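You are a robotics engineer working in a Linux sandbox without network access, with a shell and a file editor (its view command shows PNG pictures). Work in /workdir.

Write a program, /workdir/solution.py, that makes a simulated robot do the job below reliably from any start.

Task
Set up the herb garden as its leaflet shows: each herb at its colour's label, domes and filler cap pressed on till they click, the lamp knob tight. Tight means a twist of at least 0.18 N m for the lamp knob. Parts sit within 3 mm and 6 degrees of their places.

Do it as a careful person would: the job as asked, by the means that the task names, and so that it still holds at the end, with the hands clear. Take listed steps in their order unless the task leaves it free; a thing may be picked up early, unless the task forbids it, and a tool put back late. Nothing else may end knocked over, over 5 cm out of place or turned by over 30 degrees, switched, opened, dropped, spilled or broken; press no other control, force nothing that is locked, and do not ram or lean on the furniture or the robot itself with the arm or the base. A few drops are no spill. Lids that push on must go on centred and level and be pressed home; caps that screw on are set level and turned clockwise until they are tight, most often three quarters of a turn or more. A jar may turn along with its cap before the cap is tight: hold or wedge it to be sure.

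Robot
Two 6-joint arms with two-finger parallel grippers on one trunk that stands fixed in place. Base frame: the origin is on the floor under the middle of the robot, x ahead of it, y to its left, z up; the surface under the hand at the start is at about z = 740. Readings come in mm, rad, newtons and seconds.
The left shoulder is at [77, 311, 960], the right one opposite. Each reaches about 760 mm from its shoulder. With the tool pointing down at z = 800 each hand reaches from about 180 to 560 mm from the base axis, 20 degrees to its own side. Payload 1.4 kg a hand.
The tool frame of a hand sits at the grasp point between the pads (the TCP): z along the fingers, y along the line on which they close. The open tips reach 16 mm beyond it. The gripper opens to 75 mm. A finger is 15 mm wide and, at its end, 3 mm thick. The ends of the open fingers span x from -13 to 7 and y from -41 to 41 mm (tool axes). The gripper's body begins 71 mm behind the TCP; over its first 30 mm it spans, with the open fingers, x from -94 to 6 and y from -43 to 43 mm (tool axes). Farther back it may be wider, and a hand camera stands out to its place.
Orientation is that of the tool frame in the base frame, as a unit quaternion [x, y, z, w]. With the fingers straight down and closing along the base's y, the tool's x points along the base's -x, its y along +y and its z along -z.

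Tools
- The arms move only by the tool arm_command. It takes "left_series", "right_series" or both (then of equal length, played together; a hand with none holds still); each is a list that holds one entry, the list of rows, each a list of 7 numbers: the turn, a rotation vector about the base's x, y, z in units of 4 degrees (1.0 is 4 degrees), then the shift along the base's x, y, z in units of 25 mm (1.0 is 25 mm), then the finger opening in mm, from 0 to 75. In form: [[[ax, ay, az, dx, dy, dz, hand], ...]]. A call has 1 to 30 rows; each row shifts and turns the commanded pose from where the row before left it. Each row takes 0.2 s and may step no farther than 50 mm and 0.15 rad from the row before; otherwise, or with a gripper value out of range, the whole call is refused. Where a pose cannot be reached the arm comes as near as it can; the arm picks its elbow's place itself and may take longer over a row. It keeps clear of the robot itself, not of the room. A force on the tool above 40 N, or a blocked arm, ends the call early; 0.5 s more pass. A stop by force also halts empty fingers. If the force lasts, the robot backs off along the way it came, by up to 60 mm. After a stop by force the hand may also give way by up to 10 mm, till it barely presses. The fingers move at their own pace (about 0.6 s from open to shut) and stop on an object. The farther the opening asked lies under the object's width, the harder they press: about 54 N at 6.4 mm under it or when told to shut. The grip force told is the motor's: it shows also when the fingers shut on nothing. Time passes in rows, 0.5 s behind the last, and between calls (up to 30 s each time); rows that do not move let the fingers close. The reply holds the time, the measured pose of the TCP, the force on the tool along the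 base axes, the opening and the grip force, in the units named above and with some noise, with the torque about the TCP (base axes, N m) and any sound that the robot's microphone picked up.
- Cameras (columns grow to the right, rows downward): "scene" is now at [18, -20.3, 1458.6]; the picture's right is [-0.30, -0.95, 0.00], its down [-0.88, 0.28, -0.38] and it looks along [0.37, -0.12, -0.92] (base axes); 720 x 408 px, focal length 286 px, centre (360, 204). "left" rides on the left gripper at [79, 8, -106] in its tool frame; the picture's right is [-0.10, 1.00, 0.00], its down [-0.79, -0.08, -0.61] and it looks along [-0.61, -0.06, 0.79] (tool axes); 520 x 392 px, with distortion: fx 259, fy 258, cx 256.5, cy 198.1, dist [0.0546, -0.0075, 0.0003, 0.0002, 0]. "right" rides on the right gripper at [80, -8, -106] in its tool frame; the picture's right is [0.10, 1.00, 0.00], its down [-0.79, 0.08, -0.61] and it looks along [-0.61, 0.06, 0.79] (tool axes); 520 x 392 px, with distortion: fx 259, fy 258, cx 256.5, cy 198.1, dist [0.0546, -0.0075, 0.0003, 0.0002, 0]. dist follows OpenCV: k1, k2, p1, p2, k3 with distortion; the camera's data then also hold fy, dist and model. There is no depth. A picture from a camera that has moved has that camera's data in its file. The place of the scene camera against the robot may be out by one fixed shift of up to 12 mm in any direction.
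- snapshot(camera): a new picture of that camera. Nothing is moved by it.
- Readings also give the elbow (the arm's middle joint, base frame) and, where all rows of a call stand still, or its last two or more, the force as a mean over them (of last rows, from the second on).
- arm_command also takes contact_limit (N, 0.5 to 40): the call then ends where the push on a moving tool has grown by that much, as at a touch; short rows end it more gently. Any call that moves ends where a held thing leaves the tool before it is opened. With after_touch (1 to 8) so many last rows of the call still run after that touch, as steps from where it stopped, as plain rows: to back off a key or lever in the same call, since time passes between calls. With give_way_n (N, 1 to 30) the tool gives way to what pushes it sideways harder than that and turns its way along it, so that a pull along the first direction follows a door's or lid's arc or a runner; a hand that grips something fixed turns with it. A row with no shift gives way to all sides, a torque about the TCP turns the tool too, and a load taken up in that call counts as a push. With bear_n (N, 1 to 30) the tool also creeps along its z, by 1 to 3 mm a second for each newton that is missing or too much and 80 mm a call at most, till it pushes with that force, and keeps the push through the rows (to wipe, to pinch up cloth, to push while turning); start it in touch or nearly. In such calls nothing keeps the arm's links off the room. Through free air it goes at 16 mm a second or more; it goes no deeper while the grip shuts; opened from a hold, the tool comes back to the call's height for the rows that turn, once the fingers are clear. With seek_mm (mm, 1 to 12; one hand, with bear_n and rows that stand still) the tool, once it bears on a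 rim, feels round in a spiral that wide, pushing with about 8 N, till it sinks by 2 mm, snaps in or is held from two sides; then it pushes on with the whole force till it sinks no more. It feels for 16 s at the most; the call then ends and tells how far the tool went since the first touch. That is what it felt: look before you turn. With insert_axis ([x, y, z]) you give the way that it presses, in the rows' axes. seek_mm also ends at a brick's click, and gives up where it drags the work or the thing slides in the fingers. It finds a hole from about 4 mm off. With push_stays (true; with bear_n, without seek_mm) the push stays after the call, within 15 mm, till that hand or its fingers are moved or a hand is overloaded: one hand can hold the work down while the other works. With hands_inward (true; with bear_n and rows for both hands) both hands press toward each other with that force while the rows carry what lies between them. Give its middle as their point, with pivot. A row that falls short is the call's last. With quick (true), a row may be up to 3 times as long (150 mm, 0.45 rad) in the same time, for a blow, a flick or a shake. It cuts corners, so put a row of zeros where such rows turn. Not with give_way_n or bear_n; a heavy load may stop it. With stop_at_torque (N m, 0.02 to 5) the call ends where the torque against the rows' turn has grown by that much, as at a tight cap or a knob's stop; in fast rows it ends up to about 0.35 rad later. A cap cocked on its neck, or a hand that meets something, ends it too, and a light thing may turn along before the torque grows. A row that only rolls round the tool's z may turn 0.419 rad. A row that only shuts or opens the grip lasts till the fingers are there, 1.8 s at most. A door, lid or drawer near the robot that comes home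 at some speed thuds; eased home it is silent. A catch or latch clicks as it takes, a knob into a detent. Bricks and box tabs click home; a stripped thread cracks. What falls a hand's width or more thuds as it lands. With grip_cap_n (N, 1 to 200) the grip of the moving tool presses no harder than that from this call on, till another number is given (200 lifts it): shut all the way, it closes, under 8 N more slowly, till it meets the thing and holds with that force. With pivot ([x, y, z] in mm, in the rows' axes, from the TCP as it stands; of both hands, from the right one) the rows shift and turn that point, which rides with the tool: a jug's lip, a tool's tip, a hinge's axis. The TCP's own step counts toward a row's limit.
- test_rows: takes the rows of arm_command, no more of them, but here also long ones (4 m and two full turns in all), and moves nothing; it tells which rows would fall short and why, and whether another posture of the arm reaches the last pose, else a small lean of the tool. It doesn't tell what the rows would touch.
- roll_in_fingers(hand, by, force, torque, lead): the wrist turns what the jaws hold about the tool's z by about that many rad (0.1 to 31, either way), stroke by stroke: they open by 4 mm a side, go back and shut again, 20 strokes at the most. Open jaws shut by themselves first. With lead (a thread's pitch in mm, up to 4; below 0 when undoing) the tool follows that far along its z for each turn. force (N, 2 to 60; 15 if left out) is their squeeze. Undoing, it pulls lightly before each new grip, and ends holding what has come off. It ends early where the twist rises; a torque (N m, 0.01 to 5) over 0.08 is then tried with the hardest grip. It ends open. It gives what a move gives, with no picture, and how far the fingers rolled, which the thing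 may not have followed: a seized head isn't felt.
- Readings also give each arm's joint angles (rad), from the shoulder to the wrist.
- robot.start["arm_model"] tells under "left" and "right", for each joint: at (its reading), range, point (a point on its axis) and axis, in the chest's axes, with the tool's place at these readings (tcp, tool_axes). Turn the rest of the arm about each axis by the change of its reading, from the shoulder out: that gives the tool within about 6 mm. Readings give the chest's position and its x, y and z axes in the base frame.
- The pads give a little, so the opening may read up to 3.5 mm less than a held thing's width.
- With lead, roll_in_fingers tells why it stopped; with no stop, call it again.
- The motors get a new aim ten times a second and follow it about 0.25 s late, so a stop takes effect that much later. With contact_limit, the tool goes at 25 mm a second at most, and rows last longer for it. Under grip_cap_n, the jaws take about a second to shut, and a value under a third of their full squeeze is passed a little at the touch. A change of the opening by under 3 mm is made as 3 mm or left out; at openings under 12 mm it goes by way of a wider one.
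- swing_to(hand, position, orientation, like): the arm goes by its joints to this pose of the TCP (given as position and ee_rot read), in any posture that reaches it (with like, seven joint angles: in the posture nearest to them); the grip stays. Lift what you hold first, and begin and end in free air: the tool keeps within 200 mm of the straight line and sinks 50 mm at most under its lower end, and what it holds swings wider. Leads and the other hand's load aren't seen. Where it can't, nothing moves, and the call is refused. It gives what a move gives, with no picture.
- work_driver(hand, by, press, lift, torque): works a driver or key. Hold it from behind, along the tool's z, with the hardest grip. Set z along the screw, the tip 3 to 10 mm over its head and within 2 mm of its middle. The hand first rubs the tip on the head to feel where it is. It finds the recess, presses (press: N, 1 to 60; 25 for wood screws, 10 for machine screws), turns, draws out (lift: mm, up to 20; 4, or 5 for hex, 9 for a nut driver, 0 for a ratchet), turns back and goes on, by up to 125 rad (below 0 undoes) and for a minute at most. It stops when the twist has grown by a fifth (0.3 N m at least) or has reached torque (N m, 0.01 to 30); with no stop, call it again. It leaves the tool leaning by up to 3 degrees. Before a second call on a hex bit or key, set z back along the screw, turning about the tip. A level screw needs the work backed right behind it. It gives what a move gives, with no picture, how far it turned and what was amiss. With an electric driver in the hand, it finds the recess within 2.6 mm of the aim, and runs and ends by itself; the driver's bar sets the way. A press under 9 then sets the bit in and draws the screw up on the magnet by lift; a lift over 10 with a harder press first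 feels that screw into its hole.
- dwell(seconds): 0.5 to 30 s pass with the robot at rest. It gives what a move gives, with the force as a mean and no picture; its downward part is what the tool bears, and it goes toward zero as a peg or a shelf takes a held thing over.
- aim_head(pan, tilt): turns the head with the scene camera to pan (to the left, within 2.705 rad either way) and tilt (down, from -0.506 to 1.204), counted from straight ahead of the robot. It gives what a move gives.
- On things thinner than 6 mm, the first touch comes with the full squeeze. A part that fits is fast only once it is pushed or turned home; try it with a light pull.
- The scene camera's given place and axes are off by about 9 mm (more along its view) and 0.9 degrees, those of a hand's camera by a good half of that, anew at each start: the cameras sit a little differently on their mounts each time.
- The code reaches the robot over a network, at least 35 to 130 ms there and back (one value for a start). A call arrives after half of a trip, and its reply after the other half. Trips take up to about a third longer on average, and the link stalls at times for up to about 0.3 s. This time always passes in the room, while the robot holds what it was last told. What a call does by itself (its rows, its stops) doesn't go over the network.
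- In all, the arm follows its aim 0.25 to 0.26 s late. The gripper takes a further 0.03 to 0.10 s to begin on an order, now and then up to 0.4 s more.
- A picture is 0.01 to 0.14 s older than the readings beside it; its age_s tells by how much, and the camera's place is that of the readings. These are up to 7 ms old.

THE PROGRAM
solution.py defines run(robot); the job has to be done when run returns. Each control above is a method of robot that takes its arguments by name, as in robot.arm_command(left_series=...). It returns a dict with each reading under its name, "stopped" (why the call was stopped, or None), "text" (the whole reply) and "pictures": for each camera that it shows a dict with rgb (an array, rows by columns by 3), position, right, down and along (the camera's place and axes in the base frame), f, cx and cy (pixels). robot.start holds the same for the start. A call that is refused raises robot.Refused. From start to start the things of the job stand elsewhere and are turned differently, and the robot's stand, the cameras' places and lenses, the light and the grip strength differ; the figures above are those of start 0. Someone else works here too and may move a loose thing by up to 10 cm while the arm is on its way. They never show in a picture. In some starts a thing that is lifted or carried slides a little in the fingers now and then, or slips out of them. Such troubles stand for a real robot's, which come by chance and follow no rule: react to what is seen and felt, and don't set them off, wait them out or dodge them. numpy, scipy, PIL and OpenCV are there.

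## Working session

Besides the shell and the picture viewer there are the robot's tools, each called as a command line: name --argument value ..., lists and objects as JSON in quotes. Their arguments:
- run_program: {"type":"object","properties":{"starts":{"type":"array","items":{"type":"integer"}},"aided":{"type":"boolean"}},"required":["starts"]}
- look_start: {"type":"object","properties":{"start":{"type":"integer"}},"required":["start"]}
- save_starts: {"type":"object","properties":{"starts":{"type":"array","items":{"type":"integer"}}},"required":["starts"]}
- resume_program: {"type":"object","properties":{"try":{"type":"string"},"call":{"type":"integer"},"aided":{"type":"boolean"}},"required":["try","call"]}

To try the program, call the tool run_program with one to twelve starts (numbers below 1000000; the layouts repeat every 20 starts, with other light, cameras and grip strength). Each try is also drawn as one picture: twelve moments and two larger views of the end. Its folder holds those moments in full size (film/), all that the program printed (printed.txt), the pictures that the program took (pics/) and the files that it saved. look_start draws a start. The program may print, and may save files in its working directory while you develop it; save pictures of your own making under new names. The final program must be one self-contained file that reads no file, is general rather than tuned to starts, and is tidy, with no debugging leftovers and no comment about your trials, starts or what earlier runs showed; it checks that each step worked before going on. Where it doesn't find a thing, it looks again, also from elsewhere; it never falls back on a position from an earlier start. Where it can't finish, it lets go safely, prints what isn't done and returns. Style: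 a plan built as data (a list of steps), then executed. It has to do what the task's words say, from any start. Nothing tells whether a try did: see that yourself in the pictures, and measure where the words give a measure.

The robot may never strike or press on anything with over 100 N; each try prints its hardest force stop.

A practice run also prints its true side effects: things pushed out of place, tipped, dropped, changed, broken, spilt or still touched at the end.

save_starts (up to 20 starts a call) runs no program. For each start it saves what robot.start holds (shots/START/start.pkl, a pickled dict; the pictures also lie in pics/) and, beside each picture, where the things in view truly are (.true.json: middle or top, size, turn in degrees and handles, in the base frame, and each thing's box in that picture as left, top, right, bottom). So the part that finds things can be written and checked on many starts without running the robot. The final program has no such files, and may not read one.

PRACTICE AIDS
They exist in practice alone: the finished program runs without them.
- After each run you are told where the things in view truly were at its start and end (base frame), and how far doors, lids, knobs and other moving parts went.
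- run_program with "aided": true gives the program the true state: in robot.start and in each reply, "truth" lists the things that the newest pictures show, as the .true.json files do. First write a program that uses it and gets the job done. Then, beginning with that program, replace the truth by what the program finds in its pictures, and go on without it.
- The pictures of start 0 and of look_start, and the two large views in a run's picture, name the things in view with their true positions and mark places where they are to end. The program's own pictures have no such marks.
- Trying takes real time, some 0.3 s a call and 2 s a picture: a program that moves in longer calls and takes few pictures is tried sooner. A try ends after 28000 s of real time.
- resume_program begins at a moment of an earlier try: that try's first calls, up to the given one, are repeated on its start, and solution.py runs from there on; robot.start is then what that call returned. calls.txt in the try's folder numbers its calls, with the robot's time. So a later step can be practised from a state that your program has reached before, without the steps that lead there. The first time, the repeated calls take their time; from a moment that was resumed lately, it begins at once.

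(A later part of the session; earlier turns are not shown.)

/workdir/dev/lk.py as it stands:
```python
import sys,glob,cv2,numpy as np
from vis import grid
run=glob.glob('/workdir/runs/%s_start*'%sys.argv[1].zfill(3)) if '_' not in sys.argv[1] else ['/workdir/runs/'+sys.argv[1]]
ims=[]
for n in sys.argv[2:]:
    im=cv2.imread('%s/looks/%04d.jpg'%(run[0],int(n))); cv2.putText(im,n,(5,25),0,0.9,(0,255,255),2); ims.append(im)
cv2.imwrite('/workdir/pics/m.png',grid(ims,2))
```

```bash
cd /workdir; cat > dev/st.sh <<'E'
#!/bin/bash
# st.sh run step [maxlines]
awk -v s="$2" '/^== STEP/{p=($3==s)} p' /workdir/runs/$1/log.txt | cut -c1-${4:-230} | head -${3:-40}
E
chmod +x dev/st.sh; dev/st.sh 024_start13 18 30; dev/st.sh 024_start19 18 22;  dev/st.sh 024_start16 18 22
```

```text
== STEP 18 call 592 mast into its socket
595 828s take l tcp[579 150 872] fix[-1.8 -4 -3.4 -2.4 1.2 -0] w31.4 | mast 0.65/92 d[11.3 7.1 8.4] E:mas[14.9 6.4 -0]
597 830s take l tcp[587 153 872] fix[0 -0.2 -2.9 -0.3 -0.2 -0.3] w31.4 | mast 0.71/109 d[0.3 0.3 0] E:mas[15.2 6.7 -0]
600 834s take l tcp[616 131 858] fix[-1.8 -3.4 -0.3 -0.2 -0.2 -0.4] w30.7 | mast 0.53/110 d[0.8 1.1 -0.1] E:mas[8 7.9 -0]
603 837s take l tcp[614 132 855] fix[-2.7 -1.9 -0.6 0.8 -0.9 0.5] w30.7 | mast 0.53/127 d[0.5 0.8 -0.3] E:mas[8.4 8.7 -0]
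606 840s take l tcp[613 134 863] fix[-1.9 -0.9 2.5 0.1 -1.3 -0.2] w31.0 | mast 0.61/95 d[6.8 -4.2 3.9] E:mas[15.2 4.5 -0]
P mast into its socket: the mast has moved
612 860s take l tcp[568 136 873] fix[-4.6 7.5 -2.3 1.3 -1.2 1.3] w39.7 | mast 0.60/132 d[1.6 0.1 0.1] E:mas[-8.4 0.3 -0]
617 865s take l tcp[618 123 866] fix[4.8 -0.6 -0.1 -1 -0.1 -1.3] w39.7 | mast 0.75/158 d[1.4 2.4 4.3] E:mas[-7 2.8 -0]
620 869s take l tcp[615 127 869] fix[0 1.7 0.6 -2.2 -0.4 -0.1] w39.7 | mast 0.33/142 d[0.2 -4 -0.2] E:mas[-6.7 -1.2 -0]
622 871s take l tcp[614 119 864] fix[-0.9 -2.3 0.6 1.6 -0.7 -0.7] w39.7 | mast 0.87/218 d[1.4 -0.2 -0.1] E:mas[-5.3 -1.5 -0]
624 873s take l tcp[613 120 856] fix[2.6 1.2 -1.8 -0.6 0.4 -0.2] w23.7 | mast 0.66/143 d[-2 1.7 -0.9] E:mas[-7.4 0 -2]
627 880s insert l tcp[482 -37 935] fix[5.5 1.9 0.9 2.3 1.2 0.9] w23.4 | tank 0.81/122 d[-0.2 0.5 -0.8] | mast 0.52/181 SLID[-1.4 1.7 1 -0.9 -0.4 0.5] rel[87.4 8.8 78.5][-2.4 5.3 -178.4] E:mas[-5.4 -2 -1.7]
630 883s insert l tcp[478 -39 914] fix[0.1 -1.6 1.9 -0.5 1.7 0.2] w23.4 | tank 0.79/138 d[-0.2 -0.3 0.6] | mast 0.72/171 rel[83.2 -0.3 57.4][2.7 0 179.9] E:mas[-4.5 -0.6 1.4]
633 885s insert l tcp[476 -34 914] fix[2 3.2 0 0.1 0.1 0.3] w23.4 | tank 0.78/151 d[-0.1 0.2 -0] | mast 0.71/172 rel[83.9 4.4 58.1][0.9 -0.5 179.9] E:mas[-3.6 -0.3 1.1]
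636 887s insert l tcp[476 -39 914] fix[0.4 -0.5 0 0 -0.1 -0] w23.4 | tank 0.79/153 d[0 0.1 -0.1] | mast 0.73/171 rel[84.8 -1.3 58][0.1 0.2 180] E:mas[-4.5 -0.3 1]
638 889s insert l tcp[476 -38 909] fix[-2 -1.2 -0.7 0 0.2 -0.4] w23.4 | tank 0.69/150 d[0.2 0 0.1] | mast 0.83/156 rel[84.6 -0.1 52.5][-0.3 0 179.7] E:mas[-3.9 -0.2 0.5]
640 893s insert l tcp[475 -38 888] fix[0 -0.2 1.9 -0.1 -0.2 0.1] w23.4 | tank 0.68/170 d[0 0.1 -0.1] | mast 0.72/134 rel[84.9 -0.4 32][1.4 -0.3 -179.7] E:mas[-3.6 -0.2 1]
642 896s insert l tcp[475 -38 887] fix[0.5 -0.2 1.6 -0.1 -0.2 0] w23.4 | tank 0.67/171 d[0 0.2 -0] | mast 0.66/134 rel[85 -0.5 31.5][1.5 -0.4 -179.7] E:mas[-3.5 -0.1 0.5]
644 898s insert l tcp[475 -38 886] fix[0.8 0.7 0.3 0.2 -0.2 0.1] w23.4 | tank 0.68/183 d[0.2 -0.1 0] | mast 0.72/133 rel[84.7 -0.4 30.1][1.5 -0.5 -179.8] E:mas[-3.6 0 1.1]
646 901s insert l tcp[475 -38 885] fix[0.2 -0.2 1.4 0 -0.2 0] w23.4 | tank 0.73/177 d[-0.1 0 -0] | mast 0.68/132 rel[84.8 -0.5 29.4][1.5 -0.4 -179.8] E:mas[-3.7 -0.1 1.4]
648 904s insert l tcp[473 -38 868] fix[0.8 0 0.1 0.1 -0.1 0.1] w23.7 | tank 0.74/188 d[0.2 -0.2 0] | mast 0.60/109 SLID[-0.8 0.5 -1.4 -0.3 0.6 0] rel[80.7 1.1 13][-1.6 0.6 -179.7] E:mas[-3.6 0.3 1]
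652 909s seated l tcp[476 -39 899] fix[-2.5 -0.8 -4.9 -0.2 0.9 -0.4] w34.6 | tank 0.73/139 d[0.3 0.2 -0] | mast 0.81/198 rel[78.8 1.3 11.4][-6.1 0.8 -179.8] E:mas[0 0.4 -0.8]
P  placed mast 0.81 198 [ 6.2 -1.3 -0.6] 3.9
P mast into its socket: the mast is not in its place
656 921s take r tcp[439 -40 892] fix[1.3 -1.7 2 -0.4 0.1 -0.4] w40.0 | mast 0.77/169 d[-0.4 0 1.3] E:mas[-0.3 0.5 -0.8]
660 925s take r tcp[478 -37 872] fix[-2 1.1 -0.7 -0.3 0 0.3] w40.0 | mast 0.61/195 d[0.7 -0.1 0.6] E:mas[0.3 0.5 -0.8]
662 926s take r tcp[482 -38 877] fix[0.7 -0.6 0.6 0.1 -0.1 -0.2] w40.0 | mast 0.71/200 d[-2.1 -0.7 6.2] E:mas[-1.7 0.4 -0.8]
P mast into its socket: the mast has moved
666 938s take r tcp[436 -46 889] fix[1.3 -0.9 -0.3 0.2 -0.1 -0.1] w40.0 | mast 0.72/159 d[0.2 0.2 -0.7] E:mas[-1.6 0.5 -0.8]
== STEP 18 call 634 mast into its socket
637 900s take l tcp[568 135 878] fix[-1.8 0 1.1 -1.4 0.9 -0.1] w40.2 | mast 0.75/187 d[-1.1 -1.4 0.9] E:mas[1.6 -1 0]
640 903s take l tcp[613 125 864] fix[0.5 -1.9 -0.6 -0.6 0.1 -1.1] w40.2 | mast 0.65/118 d[2.2 5.4 -1.5] E:mas[3.8 4.4 0]
643 905s take l tcp[613 132 860] fix[0.1 2.2 -0.9 0.1 0.3 0.5] w40.2 | mast 0.57/113 d[-0.6 0.3 0.3] E:mas[3.2 4.6 0]
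646 907s take l tcp[616 130 867] fix[-0.4 -1.3 0.2 0.7 -0.5 -0.7] w40.2 | mast 0.64/120 d[1.2 -0.7 -0] E:mas[4.4 4 0]
648 909s take l tcp[613 127 865] fix[0.3 -0.4 -0.1 0.3 -0.3 -0.4] w24.1 | mast 0.72/186 d[0.1 -0.7 -0.3] E:mas[3.9 -1.5 0]
651 916s insert l tcp[477 -32 945] fix[2.2 1.9 -0.5 0 -0.5 1.6] w23.5 | tank 0.87/109 d[-2 1.1 -1.4] | mast 0.51/182 SLID[3.4 1.4 9.2 -0.2 -1.7 0.9] rel[89.9 6.7 70.1][2.2 2.1 -178] E:mas[2.1 0.4 -6]
654 919s insert l tcp[474 -36 934] fix[-1.3 -1.3 -1 0 0.2 -0.1] w23.5 | tank 0.71/127 d[-0.2 -0.7 0.4] | mast 0.88/167 rel[83 -0.6 59.5][0.3 -0.3 179.4] E:mas[2.4 0.6 -6.5]
657 921s insert l tcp[475 -37 934] fix[0.3 0 0.9 0 -0.2 0.1] w23.5 | tank 0.67/132 d[0 -0.2 -0] | mast 0.71/164 rel[84.5 -1.4 59.6][-0.2 0.1 179.9] E:mas[2.4 0 -6.4]
660 923s insert l tcp[474 -37 935] fix[-0.5 -1 0.3 0 0 -0.1] w23.5 | tank 0.72/129 d[0.1 -0.2 0.1] | mast 0.72/169 rel[83.6 -1.2 60.6][0.2 0 179.9] E:mas[1.9 0 -6.4]
662 925s insert l tcp[474 -35 923] fix[-0.3 0 -1 0.1 0.2 -0.1] w23.5 | tank 0.67/139 d[0.1 0.1 -0.1] | mast 0.83/150 rel[83 1.6 47.8][0.7 -0.6 179.8] E:mas[1.9 0.1 -6.2]
664 929s insert l tcp[474 -34 904] fix[-0.3 0.2 0.8 -0.2 -0.2 -0.1] w23.5 | tank 0.65/165 d[-0.4 -0.1 0.1] | mast 0.87/133 rel[86 -0.8 29.7][-1.5 1.3 179.4] E:mas[2.5 -0.3 -6.3]
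666 931s insert l tcp[475 -35 897] fix[0.4 0.5 1.2 0 -0.3 0] w23.5 | tank 0.61/166 d[-0.2 0.2 -0.1] | mast 0.87/126 rel[87.2 -0.8 22.1][-1.4 0.7 179.6] E:mas[2.6 -0.8 -6.9]
668 933s insert l tcp[477 -35 880] fix[0 0.5 -0.1 0 0 -0] w23.5 | tank 0.75/183 d[0.1 -0.2 0.1] | mast 0.76/114 rel[87.4 0.1 4.9][-0.2 0.2 179.8] E:mas[3 -0.4 -7.1]
672 938s seated l tcp[477 -35 910] fix[-0.3 -0.1 -1.5 0 0.2 0.1] w34.5 | tank 0.60/157 d[-0.4 0.2 -0] | mast 0.79/169 rel[85.3 0.4 8.1][2.8 -0.1 178.4] E:mas[2.3 -0.2 -4]
P  placed mast 0.79 169 [-0.3 -0.4 -3.9] 1.8
P mast into its socket: the mast is not in its place
678 952s take r tcp[434 -34 903] fix[-4.1 3.1 1.4 0.6 -0.2 -1.1] w40.0 | mast 0.73/142 d[0.9 0.1 0.3] E:mas[3.2 0 -4]
682 957s take r tcp[482 -34 874] fix[-1 -0.1 -0.3 0.1 0.1 0] w40.0 | mast 0.56/167 d[-0.2 0.4 -0.2] E:mas[3 0.4 -4]
684 959s take r tcp[480 -35 866] fix[0 -0.1 -0.4 0 0 -0] w23.4 | mast 0.77/97 d[0.1 0.3 0.8] E:mas[4.1 0.7 -4]
687 964s insert r tcp[475 -36 980] fix[-1.2 1.3 -1.7 -0.1 -0.1 0.2] w23.4 | tank 0.97/130 d[0.3 -0.1 -0.1] | mast 0.55/145 SLID[-2.8 -1.3 4.1 0.5 -3 -0] rel[98.1 4.9 120.7][13.6 4.1 -179.4] E:mas[3 0.4 -7.3]
P mast into its socket: the right arm does not reach
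== STEP 18 call 561 mast into its socket
564 810s take l tcp[567 122 876] fix[-0.5 -1.2 0.3 1.3 0.4 0.1] w40.2 | mast 0.82/185 d[0.5 -0.2 0] E:mas[1 -1.1 0]
569 815s take l tcp[611 122 862] fix[-0.7 -2.7 -0.4 -0.2 -0.3 -0.5] w40.2 | mast 0.83/211 d[-0.1 0.1 -0.1] E:mas[0.9 -1 0]
572 818s take l tcp[612 125 862] fix[-0.3 1.4 0.3 0 0 0] w40.2 | mast 0.72/219 d[0.4 0.2 -0.1] E:mas[1.2 -0.8 0]
575 820s take l tcp[614 124 865] fix[-0.2 -0.2 -0.5 0 -0.1 -0.1] w40.2 | mast 0.68/227 d[0.8 -0.2 -0.5] E:mas[2 -1 0]
577 822s take l tcp[615 123 866] fix[-0.2 -0.1 -0.1 0.1 -0.1 0.1] w23.5 | mast 0.82/189 d[0.9 -0.2 -0.1] E:mas[2.8 -1 0]
580 828s insert l tcp[481 -38 943] fix[1 2.2 -2.7 1.1 0.7 0.7] w23.5 | tank 0.86/98 d[-0.3 -0.4 0.4] | mast 0.74/214 rel[83.8 5.3 77.8][-1.5 1.8 -179.7] E:mas[2.6 -0.3 -0.2]
583 831s insert l tcp[480 -40 925] fix[0.1 0.7 -0.5 0.1 -0.2 0] w23.5 | tank 0.71/138 d[-0.1 0.5 -0.3] | mast 0.71/213 rel[85.3 1 59.5][0.2 0.2 -179.7] E:mas[2.4 -0.1 -0.5]
586 833s insert l tcp[480 -41 924] fix[-0.1 -0.4 0.3 -0.1 -0.1 -0] w23.5 | tank 0.68/139 d[0.1 0.3 -0.1] | mast 0.72/212 rel[85 -0.6 58.1][-0.3 0.1 179.9] E:mas[2.1 -0.3 0.1]
588 835s insert l tcp[481 -41 919] fix[-0.7 -0.7 -0.5 0 -0.1 -0.2] w23.5 | tank 0.65/147 d[-0.1 0 0.1] | mast 0.76/205 rel[86.3 -0.8 53.2][-0.5 0.1 179.7] E:mas[2.1 -0.2 -0.8]
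592 839s insert l tcp[481 -42 923] fix[-0.9 -0.8 -0.2 0 0.1 -0.1] w23.5 | tank 0.64/142 d[0.1 0 -0] | mast 0.71/218 rel[84.8 -0.8 57.8][0.5 -0.2 179.8] E:mas[2.6 0.5 -0.2]
595 841s insert l tcp[482 -40 924] fix[1.1 1.4 0 0 0 0.1] w23.5 | tank 0.70/139 d[-0.2 0 -0] | mast 0.72/216 rel[86.8 0.3 58.7][0.2 0 179.9] E:mas[2.2 -0.2 -0.3]
597 843s insert l tcp[482 -40 918] fix[0.4 0.3 -0.2 0 -0.1 0] w23.5 | tank 0.70/142 d[0 0.1 -0] | mast 0.76/201 rel[86.9 0.3 52.1][0 0.1 179.9] E:mas[2.1 -0.1 -0.9]
599 847s insert l tcp[483 -40 877] fix[0.8 0.8 2.2 -0.1 0 -0.1] w23.5 | tank 0.63/184 d[0.5 0.1 0.1] | mast 0.78/164 rel[88 0.2 11.9][-0.6 -0.2 179.8] E:mas[2.1 -0.2 -0.1]
603 852s seated l tcp[485 -43 907] fix[-0.9 -0.3 -1.9 0.1 0.1 0.1] w34.6 | tank 0.68/156 d[-0.4 -0.1 0] | mast 0.77/202 rel[86.2 0.2 9.9][2.4 0 179.5] E:mas[2.6 -0.2 -2.1]
P  placed mast 0.77 202 [-1.2 -0.2 -2.1] 1.5
```

```bash
cd /workdir/dev; python lk.py 024_start13 595 603 627 652
```

```text
(no output)
```

View /workdir/pics/m.png

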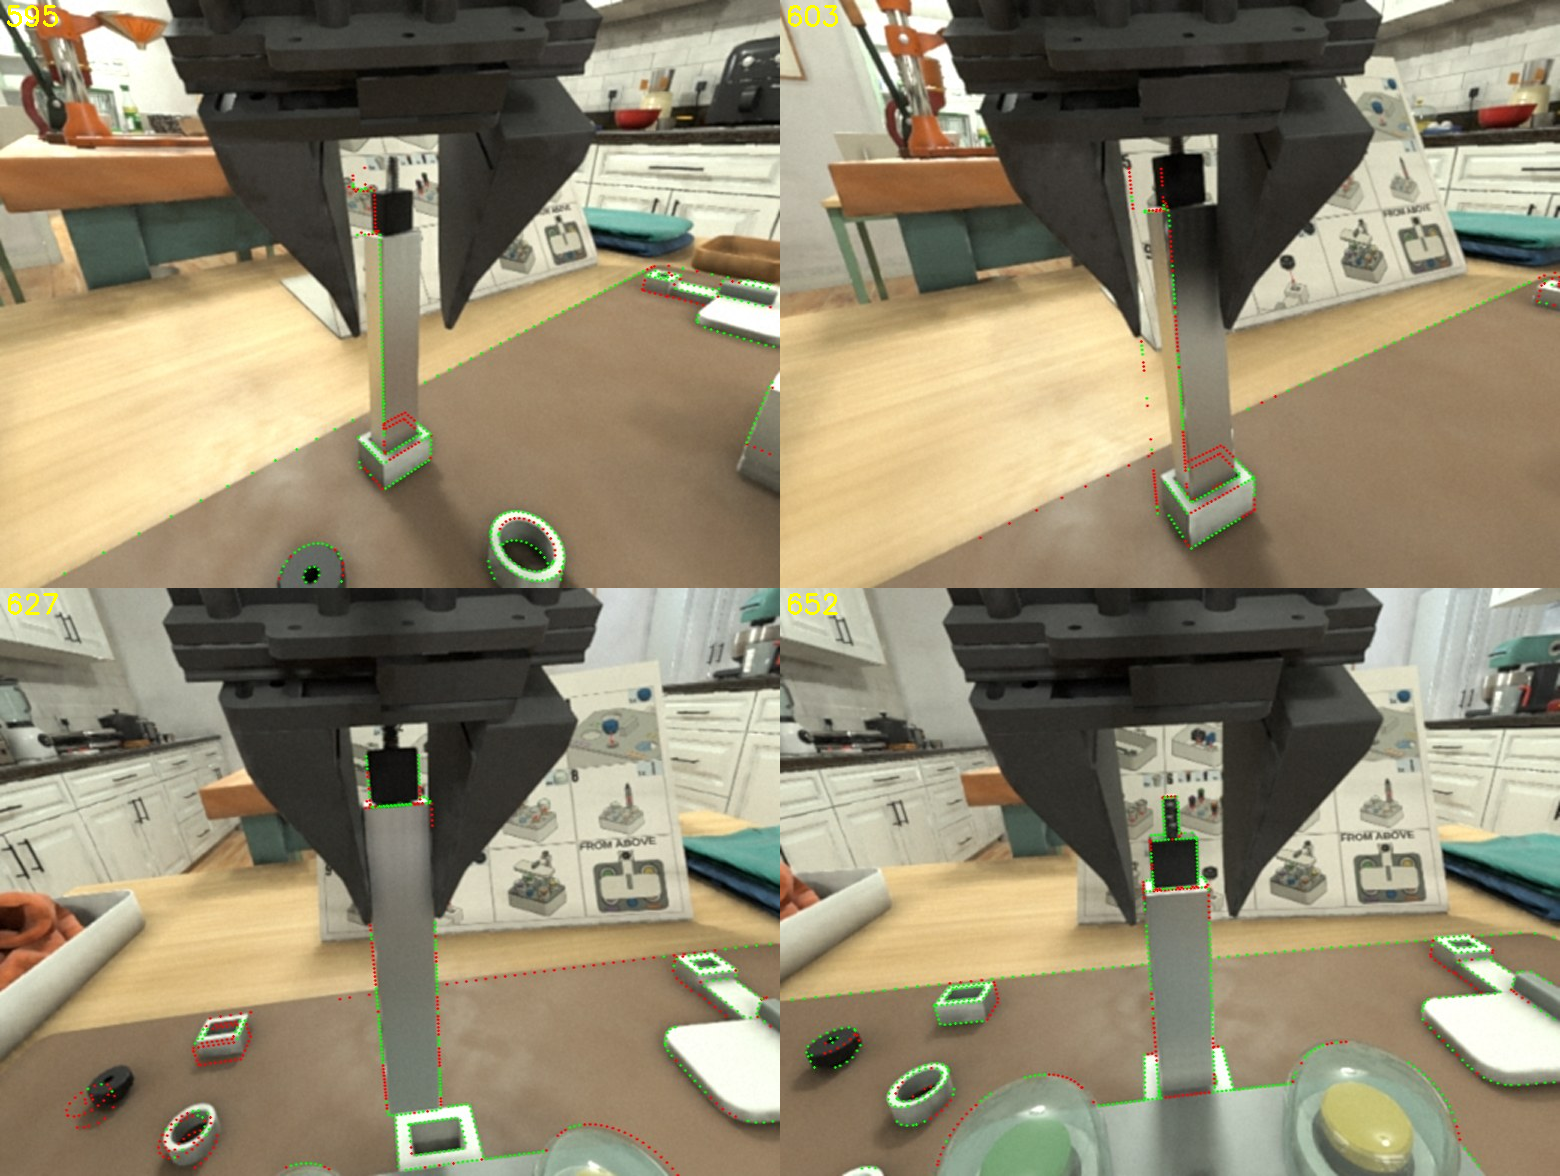

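```bash
cd /workdir; dev/st.sh 024_start5 1 22 200; dev/st.sh 024_start5 2 30 200;  grep -B6 -A3 "does not get to the chive" runs/024_start2/log.txt | cut -c1-200; grep -B3 "dome has moved" runs/024_start{13,19,1}/log.txt | cut -c15-200
```

```text
== STEP 1 call 24 draw the tank within reach
26 52s take<make_room r tcp[389 -46 811] fix[-0.4 -2.2 0.9 0 -1.2 1.9] w26.1 | deck 0.99/746 d[0 0.5 -0.1] E:dec[1.4 -0.1 4]
30 56s take r tcp[390 -45 779] fix[0.1 -1.7 0 0 -0.1 -0.1] w26.1 | deck 0.98/978 d[-0.5 -0.6 0.1] E:dec[0.9 -0.7 4]
33 58s take r tcp[391 -44 780] fix[-0.2 0.6 -0.4 0 0 -0] w26.1 | deck 0.98/978 d[-0.1 0 -0] E:dec[0.9 -0.7 4]
35 59s take<make_room r tcp[391 -44 780] fix[0.1 -0.2 0 0 0 0.1] w9.6 | deck 0.98/977 d[0 -0.1 0.1] E:dec[0.9 -0.8 3]
40 74s take<draw_tank l tcp[494 -28 824] fix[-0.4 8.7 -12.5 4.1 0.2 -1.5] w20.3 | tank 0.49/912 d[-0.1 -0.7 -0.3]
45 80s take l tcp[498 -38 800] fix[4.3 0 1.7 -1.1 0.8 2.3] w20.3 | tank 0.49/935 d[1.2 0.3 0.3]
48 83s take l tcp[500 -40 811] fix[-0.2 -2.3 0.6 0 -0.1 -0.1] w20.3 | tank 0.51/893 d[0.7 0.4 0.5]
50 85s take l tcp[499 -37 802] fix[3.3 0.8 1 -0.1 0.3 0] w20.3 | tank 0.59/926 d[1 0.2 1.4]
52 87s take<draw_tank l tcp[497 -36 804] fix[0.1 0 3 0.2 1 -0.2] w4.1 | tank 0.81/891 d[0.3 -0.2 0.1]
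55 91s draw_tank<make_room l tcp[437 -32 802] fix[0.5 3.3 -3.1 0.3 -0.7 -1.2] w3.8 | tank 0.28/880 SLID[-0.6 -1.6 2.9 2.2 -0.2 0.3] rel[0 0 0][0 0 -0]
57 94s draw_tank<make_room l tcp[378 -34 802] fix[3.2 -1.3 -0.4 0.5 -0.3 -0.2] w3.8 | tank 0.63/853 rel[0 0 0][0 0 0]
59 97s draw_tank<make_room l tcp[342 -34 802] fix[2.2 0.7 -0.7 0.4 -0.5 -0.3] w3.8 | tank 0.69/852 rel[0 0 0][0 0 0]
61 98s draw_tank<make_room l tcp[339 -33 803] fix[0.2 0.4 0.2 0.4 -0.3 -0.1] w3.8 | tank 0.67/850 rel[0 0 0][0 0 0]
63 100s draw_tank<make_room l tcp[339 -32 803] fix[-0.7 0.6 1.1 0.1 0.2 -0.2] w3.8 | tank 0.67/850 rel[0 0 0][0 0 -0]
65 101s draw_tank<make_room l tcp[339 -32 804] fix[0.9 0 0.5 0 0 0.1] w3.8 | tank 0.68/850 rel[0 0 0][0 0 0]
67 102s draw_tank<make_room l tcp[339 -33 804] fix[0.4 0.3 0.5 0.1 0 -0] w3.8 | tank 0.67/850 rel[0 0 0][0 0 0]
69 104s draw_tank<make_room l tcp[339 -33 805] fix[-0.4 0.5 0.1 0.3 0 -0] w3.8 | tank 0.66/850 rel[0 0 0][0 0 0]
73 108s draw_tank<make_room l tcp[338 -31 831] fix[-2.2 0.8 0.1 -1.3 0.8 -0.6] w14.8 | tank 0.74/811 d[-2.8 -0.2 -0.5]
77 121s put_down<make_room r tcp[578 -44 848] fix[0.5 -0.1 5 -2.6 -1.9 0.2] w9.6 | deck 0.86/1025 rel[177.1 -2.5 68.2][-2.8 -1.4 0.4] E:dec[1.9 -0.7 9.2]
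79 127s put_down<make_room r tcp[579 -41 783] fix[0.6 3.5 -4.8 2.4 1.9 0.1] w9.6 | deck 0.41/721 SLID[-0.1 -0.3 0 0.7 -0.3 -0.3] rel[177 3.4 3.3][1.3 1.8 -0.1] E:dec[2.9 1.8 3.3]
81 129s put_down<make_room r tcp[580 -44 781] fix[0.5 -1.5 -0.7 0.1 0.2 -0.2] w9.6 | deck 0.95/621 rel[177.8 -0.3 1.3][0.1 0.7 0.1] E:dec[2.3 1.5 3.3]
== STEP 2 call 85 filter into the tank
88 146s take l tcp[502 181 820] fix[-7.3 -5.7 2.9 -3.6 1.5 1.1] w29.9 | filter 0.85/72 d[2.8 1.9 1.8] E:fil[2.5 2.1 0]
92 150s take l tcp[508 191 783] fix[0 0 0 0 0 0] w29.9 | filter 0.00/0 d[0 0 0] E:fil[2.5 2.1 0]
94 152s take l tcp[510 190 783] fix[0 0 0 0 0 0] w29.9 | filter 0.00/0 d[0 0 0] E:fil[2.5 2.1 0]
96 154s take l tcp[510 190 783] fix[0 0 0 0 0 0] w13.3 | filter 0.00/0 d[0 0 0] E:fil[2.5 3.1 0]
99 164s insert l tcp[405 -55 819] fix[4 7.7 2.1 4 -0.1 -1.2] w13.3 | tank 0.81/1279 d[-0.2 -0.5 0] | filter 0.31/69 SLID[-4.4 -0.1 2.5 0.6 -10.6 -0.1] rel[7.9 -12.5 34.7][-16.4 -5 177.8] E:fil[-0.3 0.
102 167s insert l tcp[399 -62 805] fix[-1.4 0.6 1.1 -1.2 0.1 0.1] w13.3 | tank 0.48/1231 d[-1.4 0.2 0.4] | filter 0.70/62 rel[-4.1 -22.5 19.5][1.1 1.1 179.8] E:fil[3.7 0 1.5]
105 170s insert l tcp[412 -71 803] fix[0 0 0 0 0 0] w13.3 | tank 0.00/0 d[0 0 0] | filter 0.00/0 rel[11 -31.5 17.1][3.5 -2.5 -179.9] E:fil[6.8 -5 3.1]
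108 174s insert l tcp[414 -73 801] fix[0 0 0 0 0 -0] w13.3 | tank 0.00/0 d[0 0 0] | filter 0.00/0 rel[13.5 -34.3 15][-3.9 3.9 179.5] E:fil[8.2 -4.5 4.9]
P filter into the tank: the left hand does not get to the tank
110 180s put_down<clear_hands l tcp[474 67 854] fix[-9.9 -4 -3.1 -0.7 -0.5 -0.6] w13.3 | filter 0.74/62 rel[71.5 107 68.8][-2.5 2.4 178.9] E:fil[0.2 1.8 -1.2]
  STOP 111 stopped in row 25 (left hand): the force on the tool passed its limit at 40 N (the readings are from after the stop); the commanded pose is now the measured one
P filter into the tank: the left arm stopped: stopped in row 25 (left hand): the force on the tool passed its limit at 40 N (the readings are from after the stop); the commanded pose is now the measur
113 190s put_down<clear_hands l tcp[498 140 879] fix[-1.4 -5.3 2.1 -0.6 -0.4 0] w13.3 | filter 0.64/62 rel[95.6 179.5 93.9][-5.6 3.7 179.1] E:fil[-1.4 1.2 -0.2]
116 198s put_down<clear_hands l tcp[498 150 801] fix[3.7 -2.7 3.1 -0.2 2 0.4] w13.3 | filter 0.64/62 rel[88 196.3 15.4][0.8 1.9 179.4] E:fil[-0.1 0.7 0.4]
118 200s put_down<clear_hands l tcp[493 152 793] fix[0.6 1.8 -0.6 0.2 0.1 0.2] w13.3 | filter 0.63/62 rel[84.1 198.8 7.1][-1 1.8 179.1] E:fil[-0.3 0.3 0.1]
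122 205s put_down<clear_hands l tcp[495 150 814] fix[0.4 1 -1.8 0.1 0 0.1] w24.4 | filter 0.96/84 d[-2.1 1.5 -0.1] E:fil[-0.3 0.1 0]
126 218s take l tcp[501 156 827] fix[3.6 -1.3 -0.5 -0.2 -0.8 -0] w50.2 | filter 0.91/104 d[0.2 0 -0] E:fil[0 0.1 0]
131 223s take l tcp[495 153 789] fix[-0.8 -0.7 -1.3 0.1 0.3 -0.2] w50.2 | filter 0.46/126 d[0.1 0.5 0] E:fil[0.1 0.6 0]
134 226s take l tcp[496 154 794] fix[0.3 0.1 -0.3 0.1 -0.1 -0.1] w50.2 | filter 0.43/123 d[-0.1 -0.6 -0.3] E:fil[0 0 0]
137 229s take l tcp[495 154 796] fix[0.1 0.3 0.3 0.1 -0.1 -0] w50.2 | filter 0.52/122 d[0.1 0.5 0.4] E:fil[0.1 0.5 0]
P filter into the tank: the left hand does not get to the filter
142 244s take l tcp[499 157 831] fix[-0.2 -0.2 0.2 -0.1 0 0.2] w50.2 | filter 0.88/100 d[-0.2 -0.4 -0] E:fil[-0.1 0.1 0]
147 250s take l tcp[492 158 792] fix[0.3 1.1 0.3 0.1 0 -0.1] w50.2 | filter 0.45/122 d[-0.1 0.3 0.3] E:fil[-0.2 0.4 -0]
150 253s take l tcp[489 159 787] fix[0.6 -0.4 0.8 -0.1 -0.2 0] w50.2 | filter 0.42/125 d[0.3 0.1 0.2] E:fil[0.1 0.5 -0]
153 255s take l tcp[488 159 783] fix[-0.2 -0.4 -0.4 -0.1 0.1 0] w50.2 | filter 0.38/127 d[-0.2 -0.1 0] E:fil[-0.1 0.4 -0]
155 258s take l tcp[489 159 783] fix[-0.6 0.2 -0.6 0.1 0 -0.1] w33.3 | filter 0.34/91 d[-0.3 0.5 0.3] E:fil[0.9 0.9 -0]
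158 266s insert l tcp[415 -62 819] fix[0 0 0 0 0 0] w33.3 | tank 0.00/0 d[0 0 0] | filter 0.00/0 rel[6.4 -22.8 35.6][1 -1.6 -179.5] E:fil[-6.8 -8.8 2.6]
P filter into the tank: the tank is gone
160 271s put_down<clear_hands l tcp[378 -158 846] fix[12.3 9.5 -7.2 3.2 -2.3 0.2] w33.3 | filter 0.10/53 SLID[-2.2 -0.4 0.7 0 -6.1 -0.6] rel[-27.9 -120.1 63][6.8 -10.2 -178.3] E:fil[3 -2.1 -0.1]
P  placed basil 0.89 90 [ 0.7 -0.6 -0.1] 1.1
== STEP 12 call 425 herb at its label
427 570s take l tcp[534 111 838] fix[-1 -5.6 0.9 -0.2 0 -0.2] w41.5 | chive 0.88/87 d[-0.2 0 0] E:chi[-0.4 -1.5 -0]
431 574s take l tcp[549 115 825] fix[1 2.2 1 0.1 0 0.3] w41.5 | chive 0.87/100 d[0.2 0.1 0] E:chi[-0.2 -1.4 -0]
434 577s take l tcp[526 120 799] fix[0.5 1.2 -0.4 0.3 0.2 -0.1] w41.5 | chive 0.79/106 d[-0.4 -0.1 0] E:chi[-0.6 -1.5 -0]
437 580s take l tcp[529 117 805] fix[-1.1 -1 -1.4 -0.4 0.1 0.1] w41.5 | chive 0.74/103 d[0.2 0.2 0] E:chi[-0.4 -1.4 -0]
P herb at its label: the left hand does not get to the chive
441 596s take l tcp[530 118 829] fix[0.3 -0.1 0.6 0 -0.1 -0] w41.5 | chive 0.78/90 d[0.1 0.1 0] E:chi[-0.3 -1.2 -0]
445 601s take l tcp[535 116 810] fix[-0.5 -0.5 -0.6 0 0.2 -0] w41.5 | chive 0.81/106 d[0 -0.1 0] E:chi[-0.3 -1.3 -0]
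447 603s take l tcp[535 116 812] fix[-0.1 -0.7 0.2 0.1 -0.1 -0.1] w24.5 | chive 0.82/78 d[-0.1 -0.5 0] E:chi[-0.3 -1.5 -0]
13/log.txt-== STEP 14 call 435 dome pressed on
13/log.txt-438 607s take r tcp[439 -225 812] fix[2.4 -6.3 -0.5 0.6 -0.3 0.7] w62.7 | dome 0.76/68 d[-0.4 -0.8 0] E:dom[79.4 -1.4 -0.1]
13/log.txt-442 611s take r tcp[437 -219 774] fix[-0.7 1.1 -0.9 -0.1 -0.1 0] w62.7 | dome 0.58/74 d[-0.7 -0.1 29.6] E:dom[78.7 -1.5 -0.1]
13/log.txt:P dome pressed on: the dome has moved

19/log.txt-== STEP 14 call 449 dome pressed on
19/log.txt-452 637s take r tcp[441 -211 822] fix[0.5 3.5 4.4 1.8 0.4 0] w63.4 | dome 0.69/65 d[0.5 -1 0] E:dom[82.2 -1.4 -0.1]
19/log.txt-456 641s take r tcp[438 -215 774] fix[-1 1.4 -0.9 -0.2 -0.1 -0] w63.4 | dome 0.58/66 d[0.6 0.4 31.3] E:dom[82.8 -1 -0.1]
19/log.txt:P dome pressed on: the dome has moved

19/log.txt-== STEP 15 call 497 dome pressed on
19/log.txt-499 706s take r tcp[359 -213 818] fix[-0.5 2.3 1.8 0.9 0.5 0.4] w62.8 | dome 0.67/66 d[-1.7 -1.9 0] E:dom[0.5 -2 -0.1]
19/log.txt-503 710s take r tcp[358 -218 776] fix[0.3 -0.4 0.2 0 -0.2 0] w62.8 | dome 0.54/63 d[-0.5 -0.2 52.4] E:dom[0.1 -2.2 -0.1]
19/log.txt:P dome pressed on: the dome has moved

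19/log.txt-== STEP 16 call 541 dome pressed on
19/log.txt-543 770s take r tcp[357 -286 817] fix[0.8 9.7 1.4 1.7 -0.7 0.6] w63.1 | dome 0.68/68 d[-0.6 -0.2 0] E:dom[1.3 -1.4 -0.1]
19/log.txt-548 775s take r tcp[362 -296 777] fix[2.8 0.5 -0.2 -0.9 0.2 0.2] w63.1 | dome 0.44/64 d[0.3 -0.3 45] E:dom[1.6 -1.7 -0.1]
19/log.txt:P dome pressed on: the dome has moved

1/log.txt-== STEP 16 call 501 dome pressed on
1/log.txt-503 691s take r tcp[348 -293 821] fix[-5.2 5.2 2.7 1 -0.1 0.4] w62.9 | dome 0.80/70 d[-0.5 0.5 0] E:dom[-6.3 1 -0.1]
1/log.txt-508 696s take r tcp[353 -299 777] fix[-1.5 -0.3 -0.6 -0.1 -0.2 0] w62.9 | dome 0.62/68 d[0.1 -0.1 51.4] E:dom[-6.3 0.9 -0.1]
1/log.txt:P dome pressed on: the dome has moved
```

```bash
cd /workdir/dev; python lk.py 024_start5 40 92 105 131; cp ../pics/m.png ../pics/m1.png; python lk.py 024_start2 427 431 434 445
```

```text
(no output)
```

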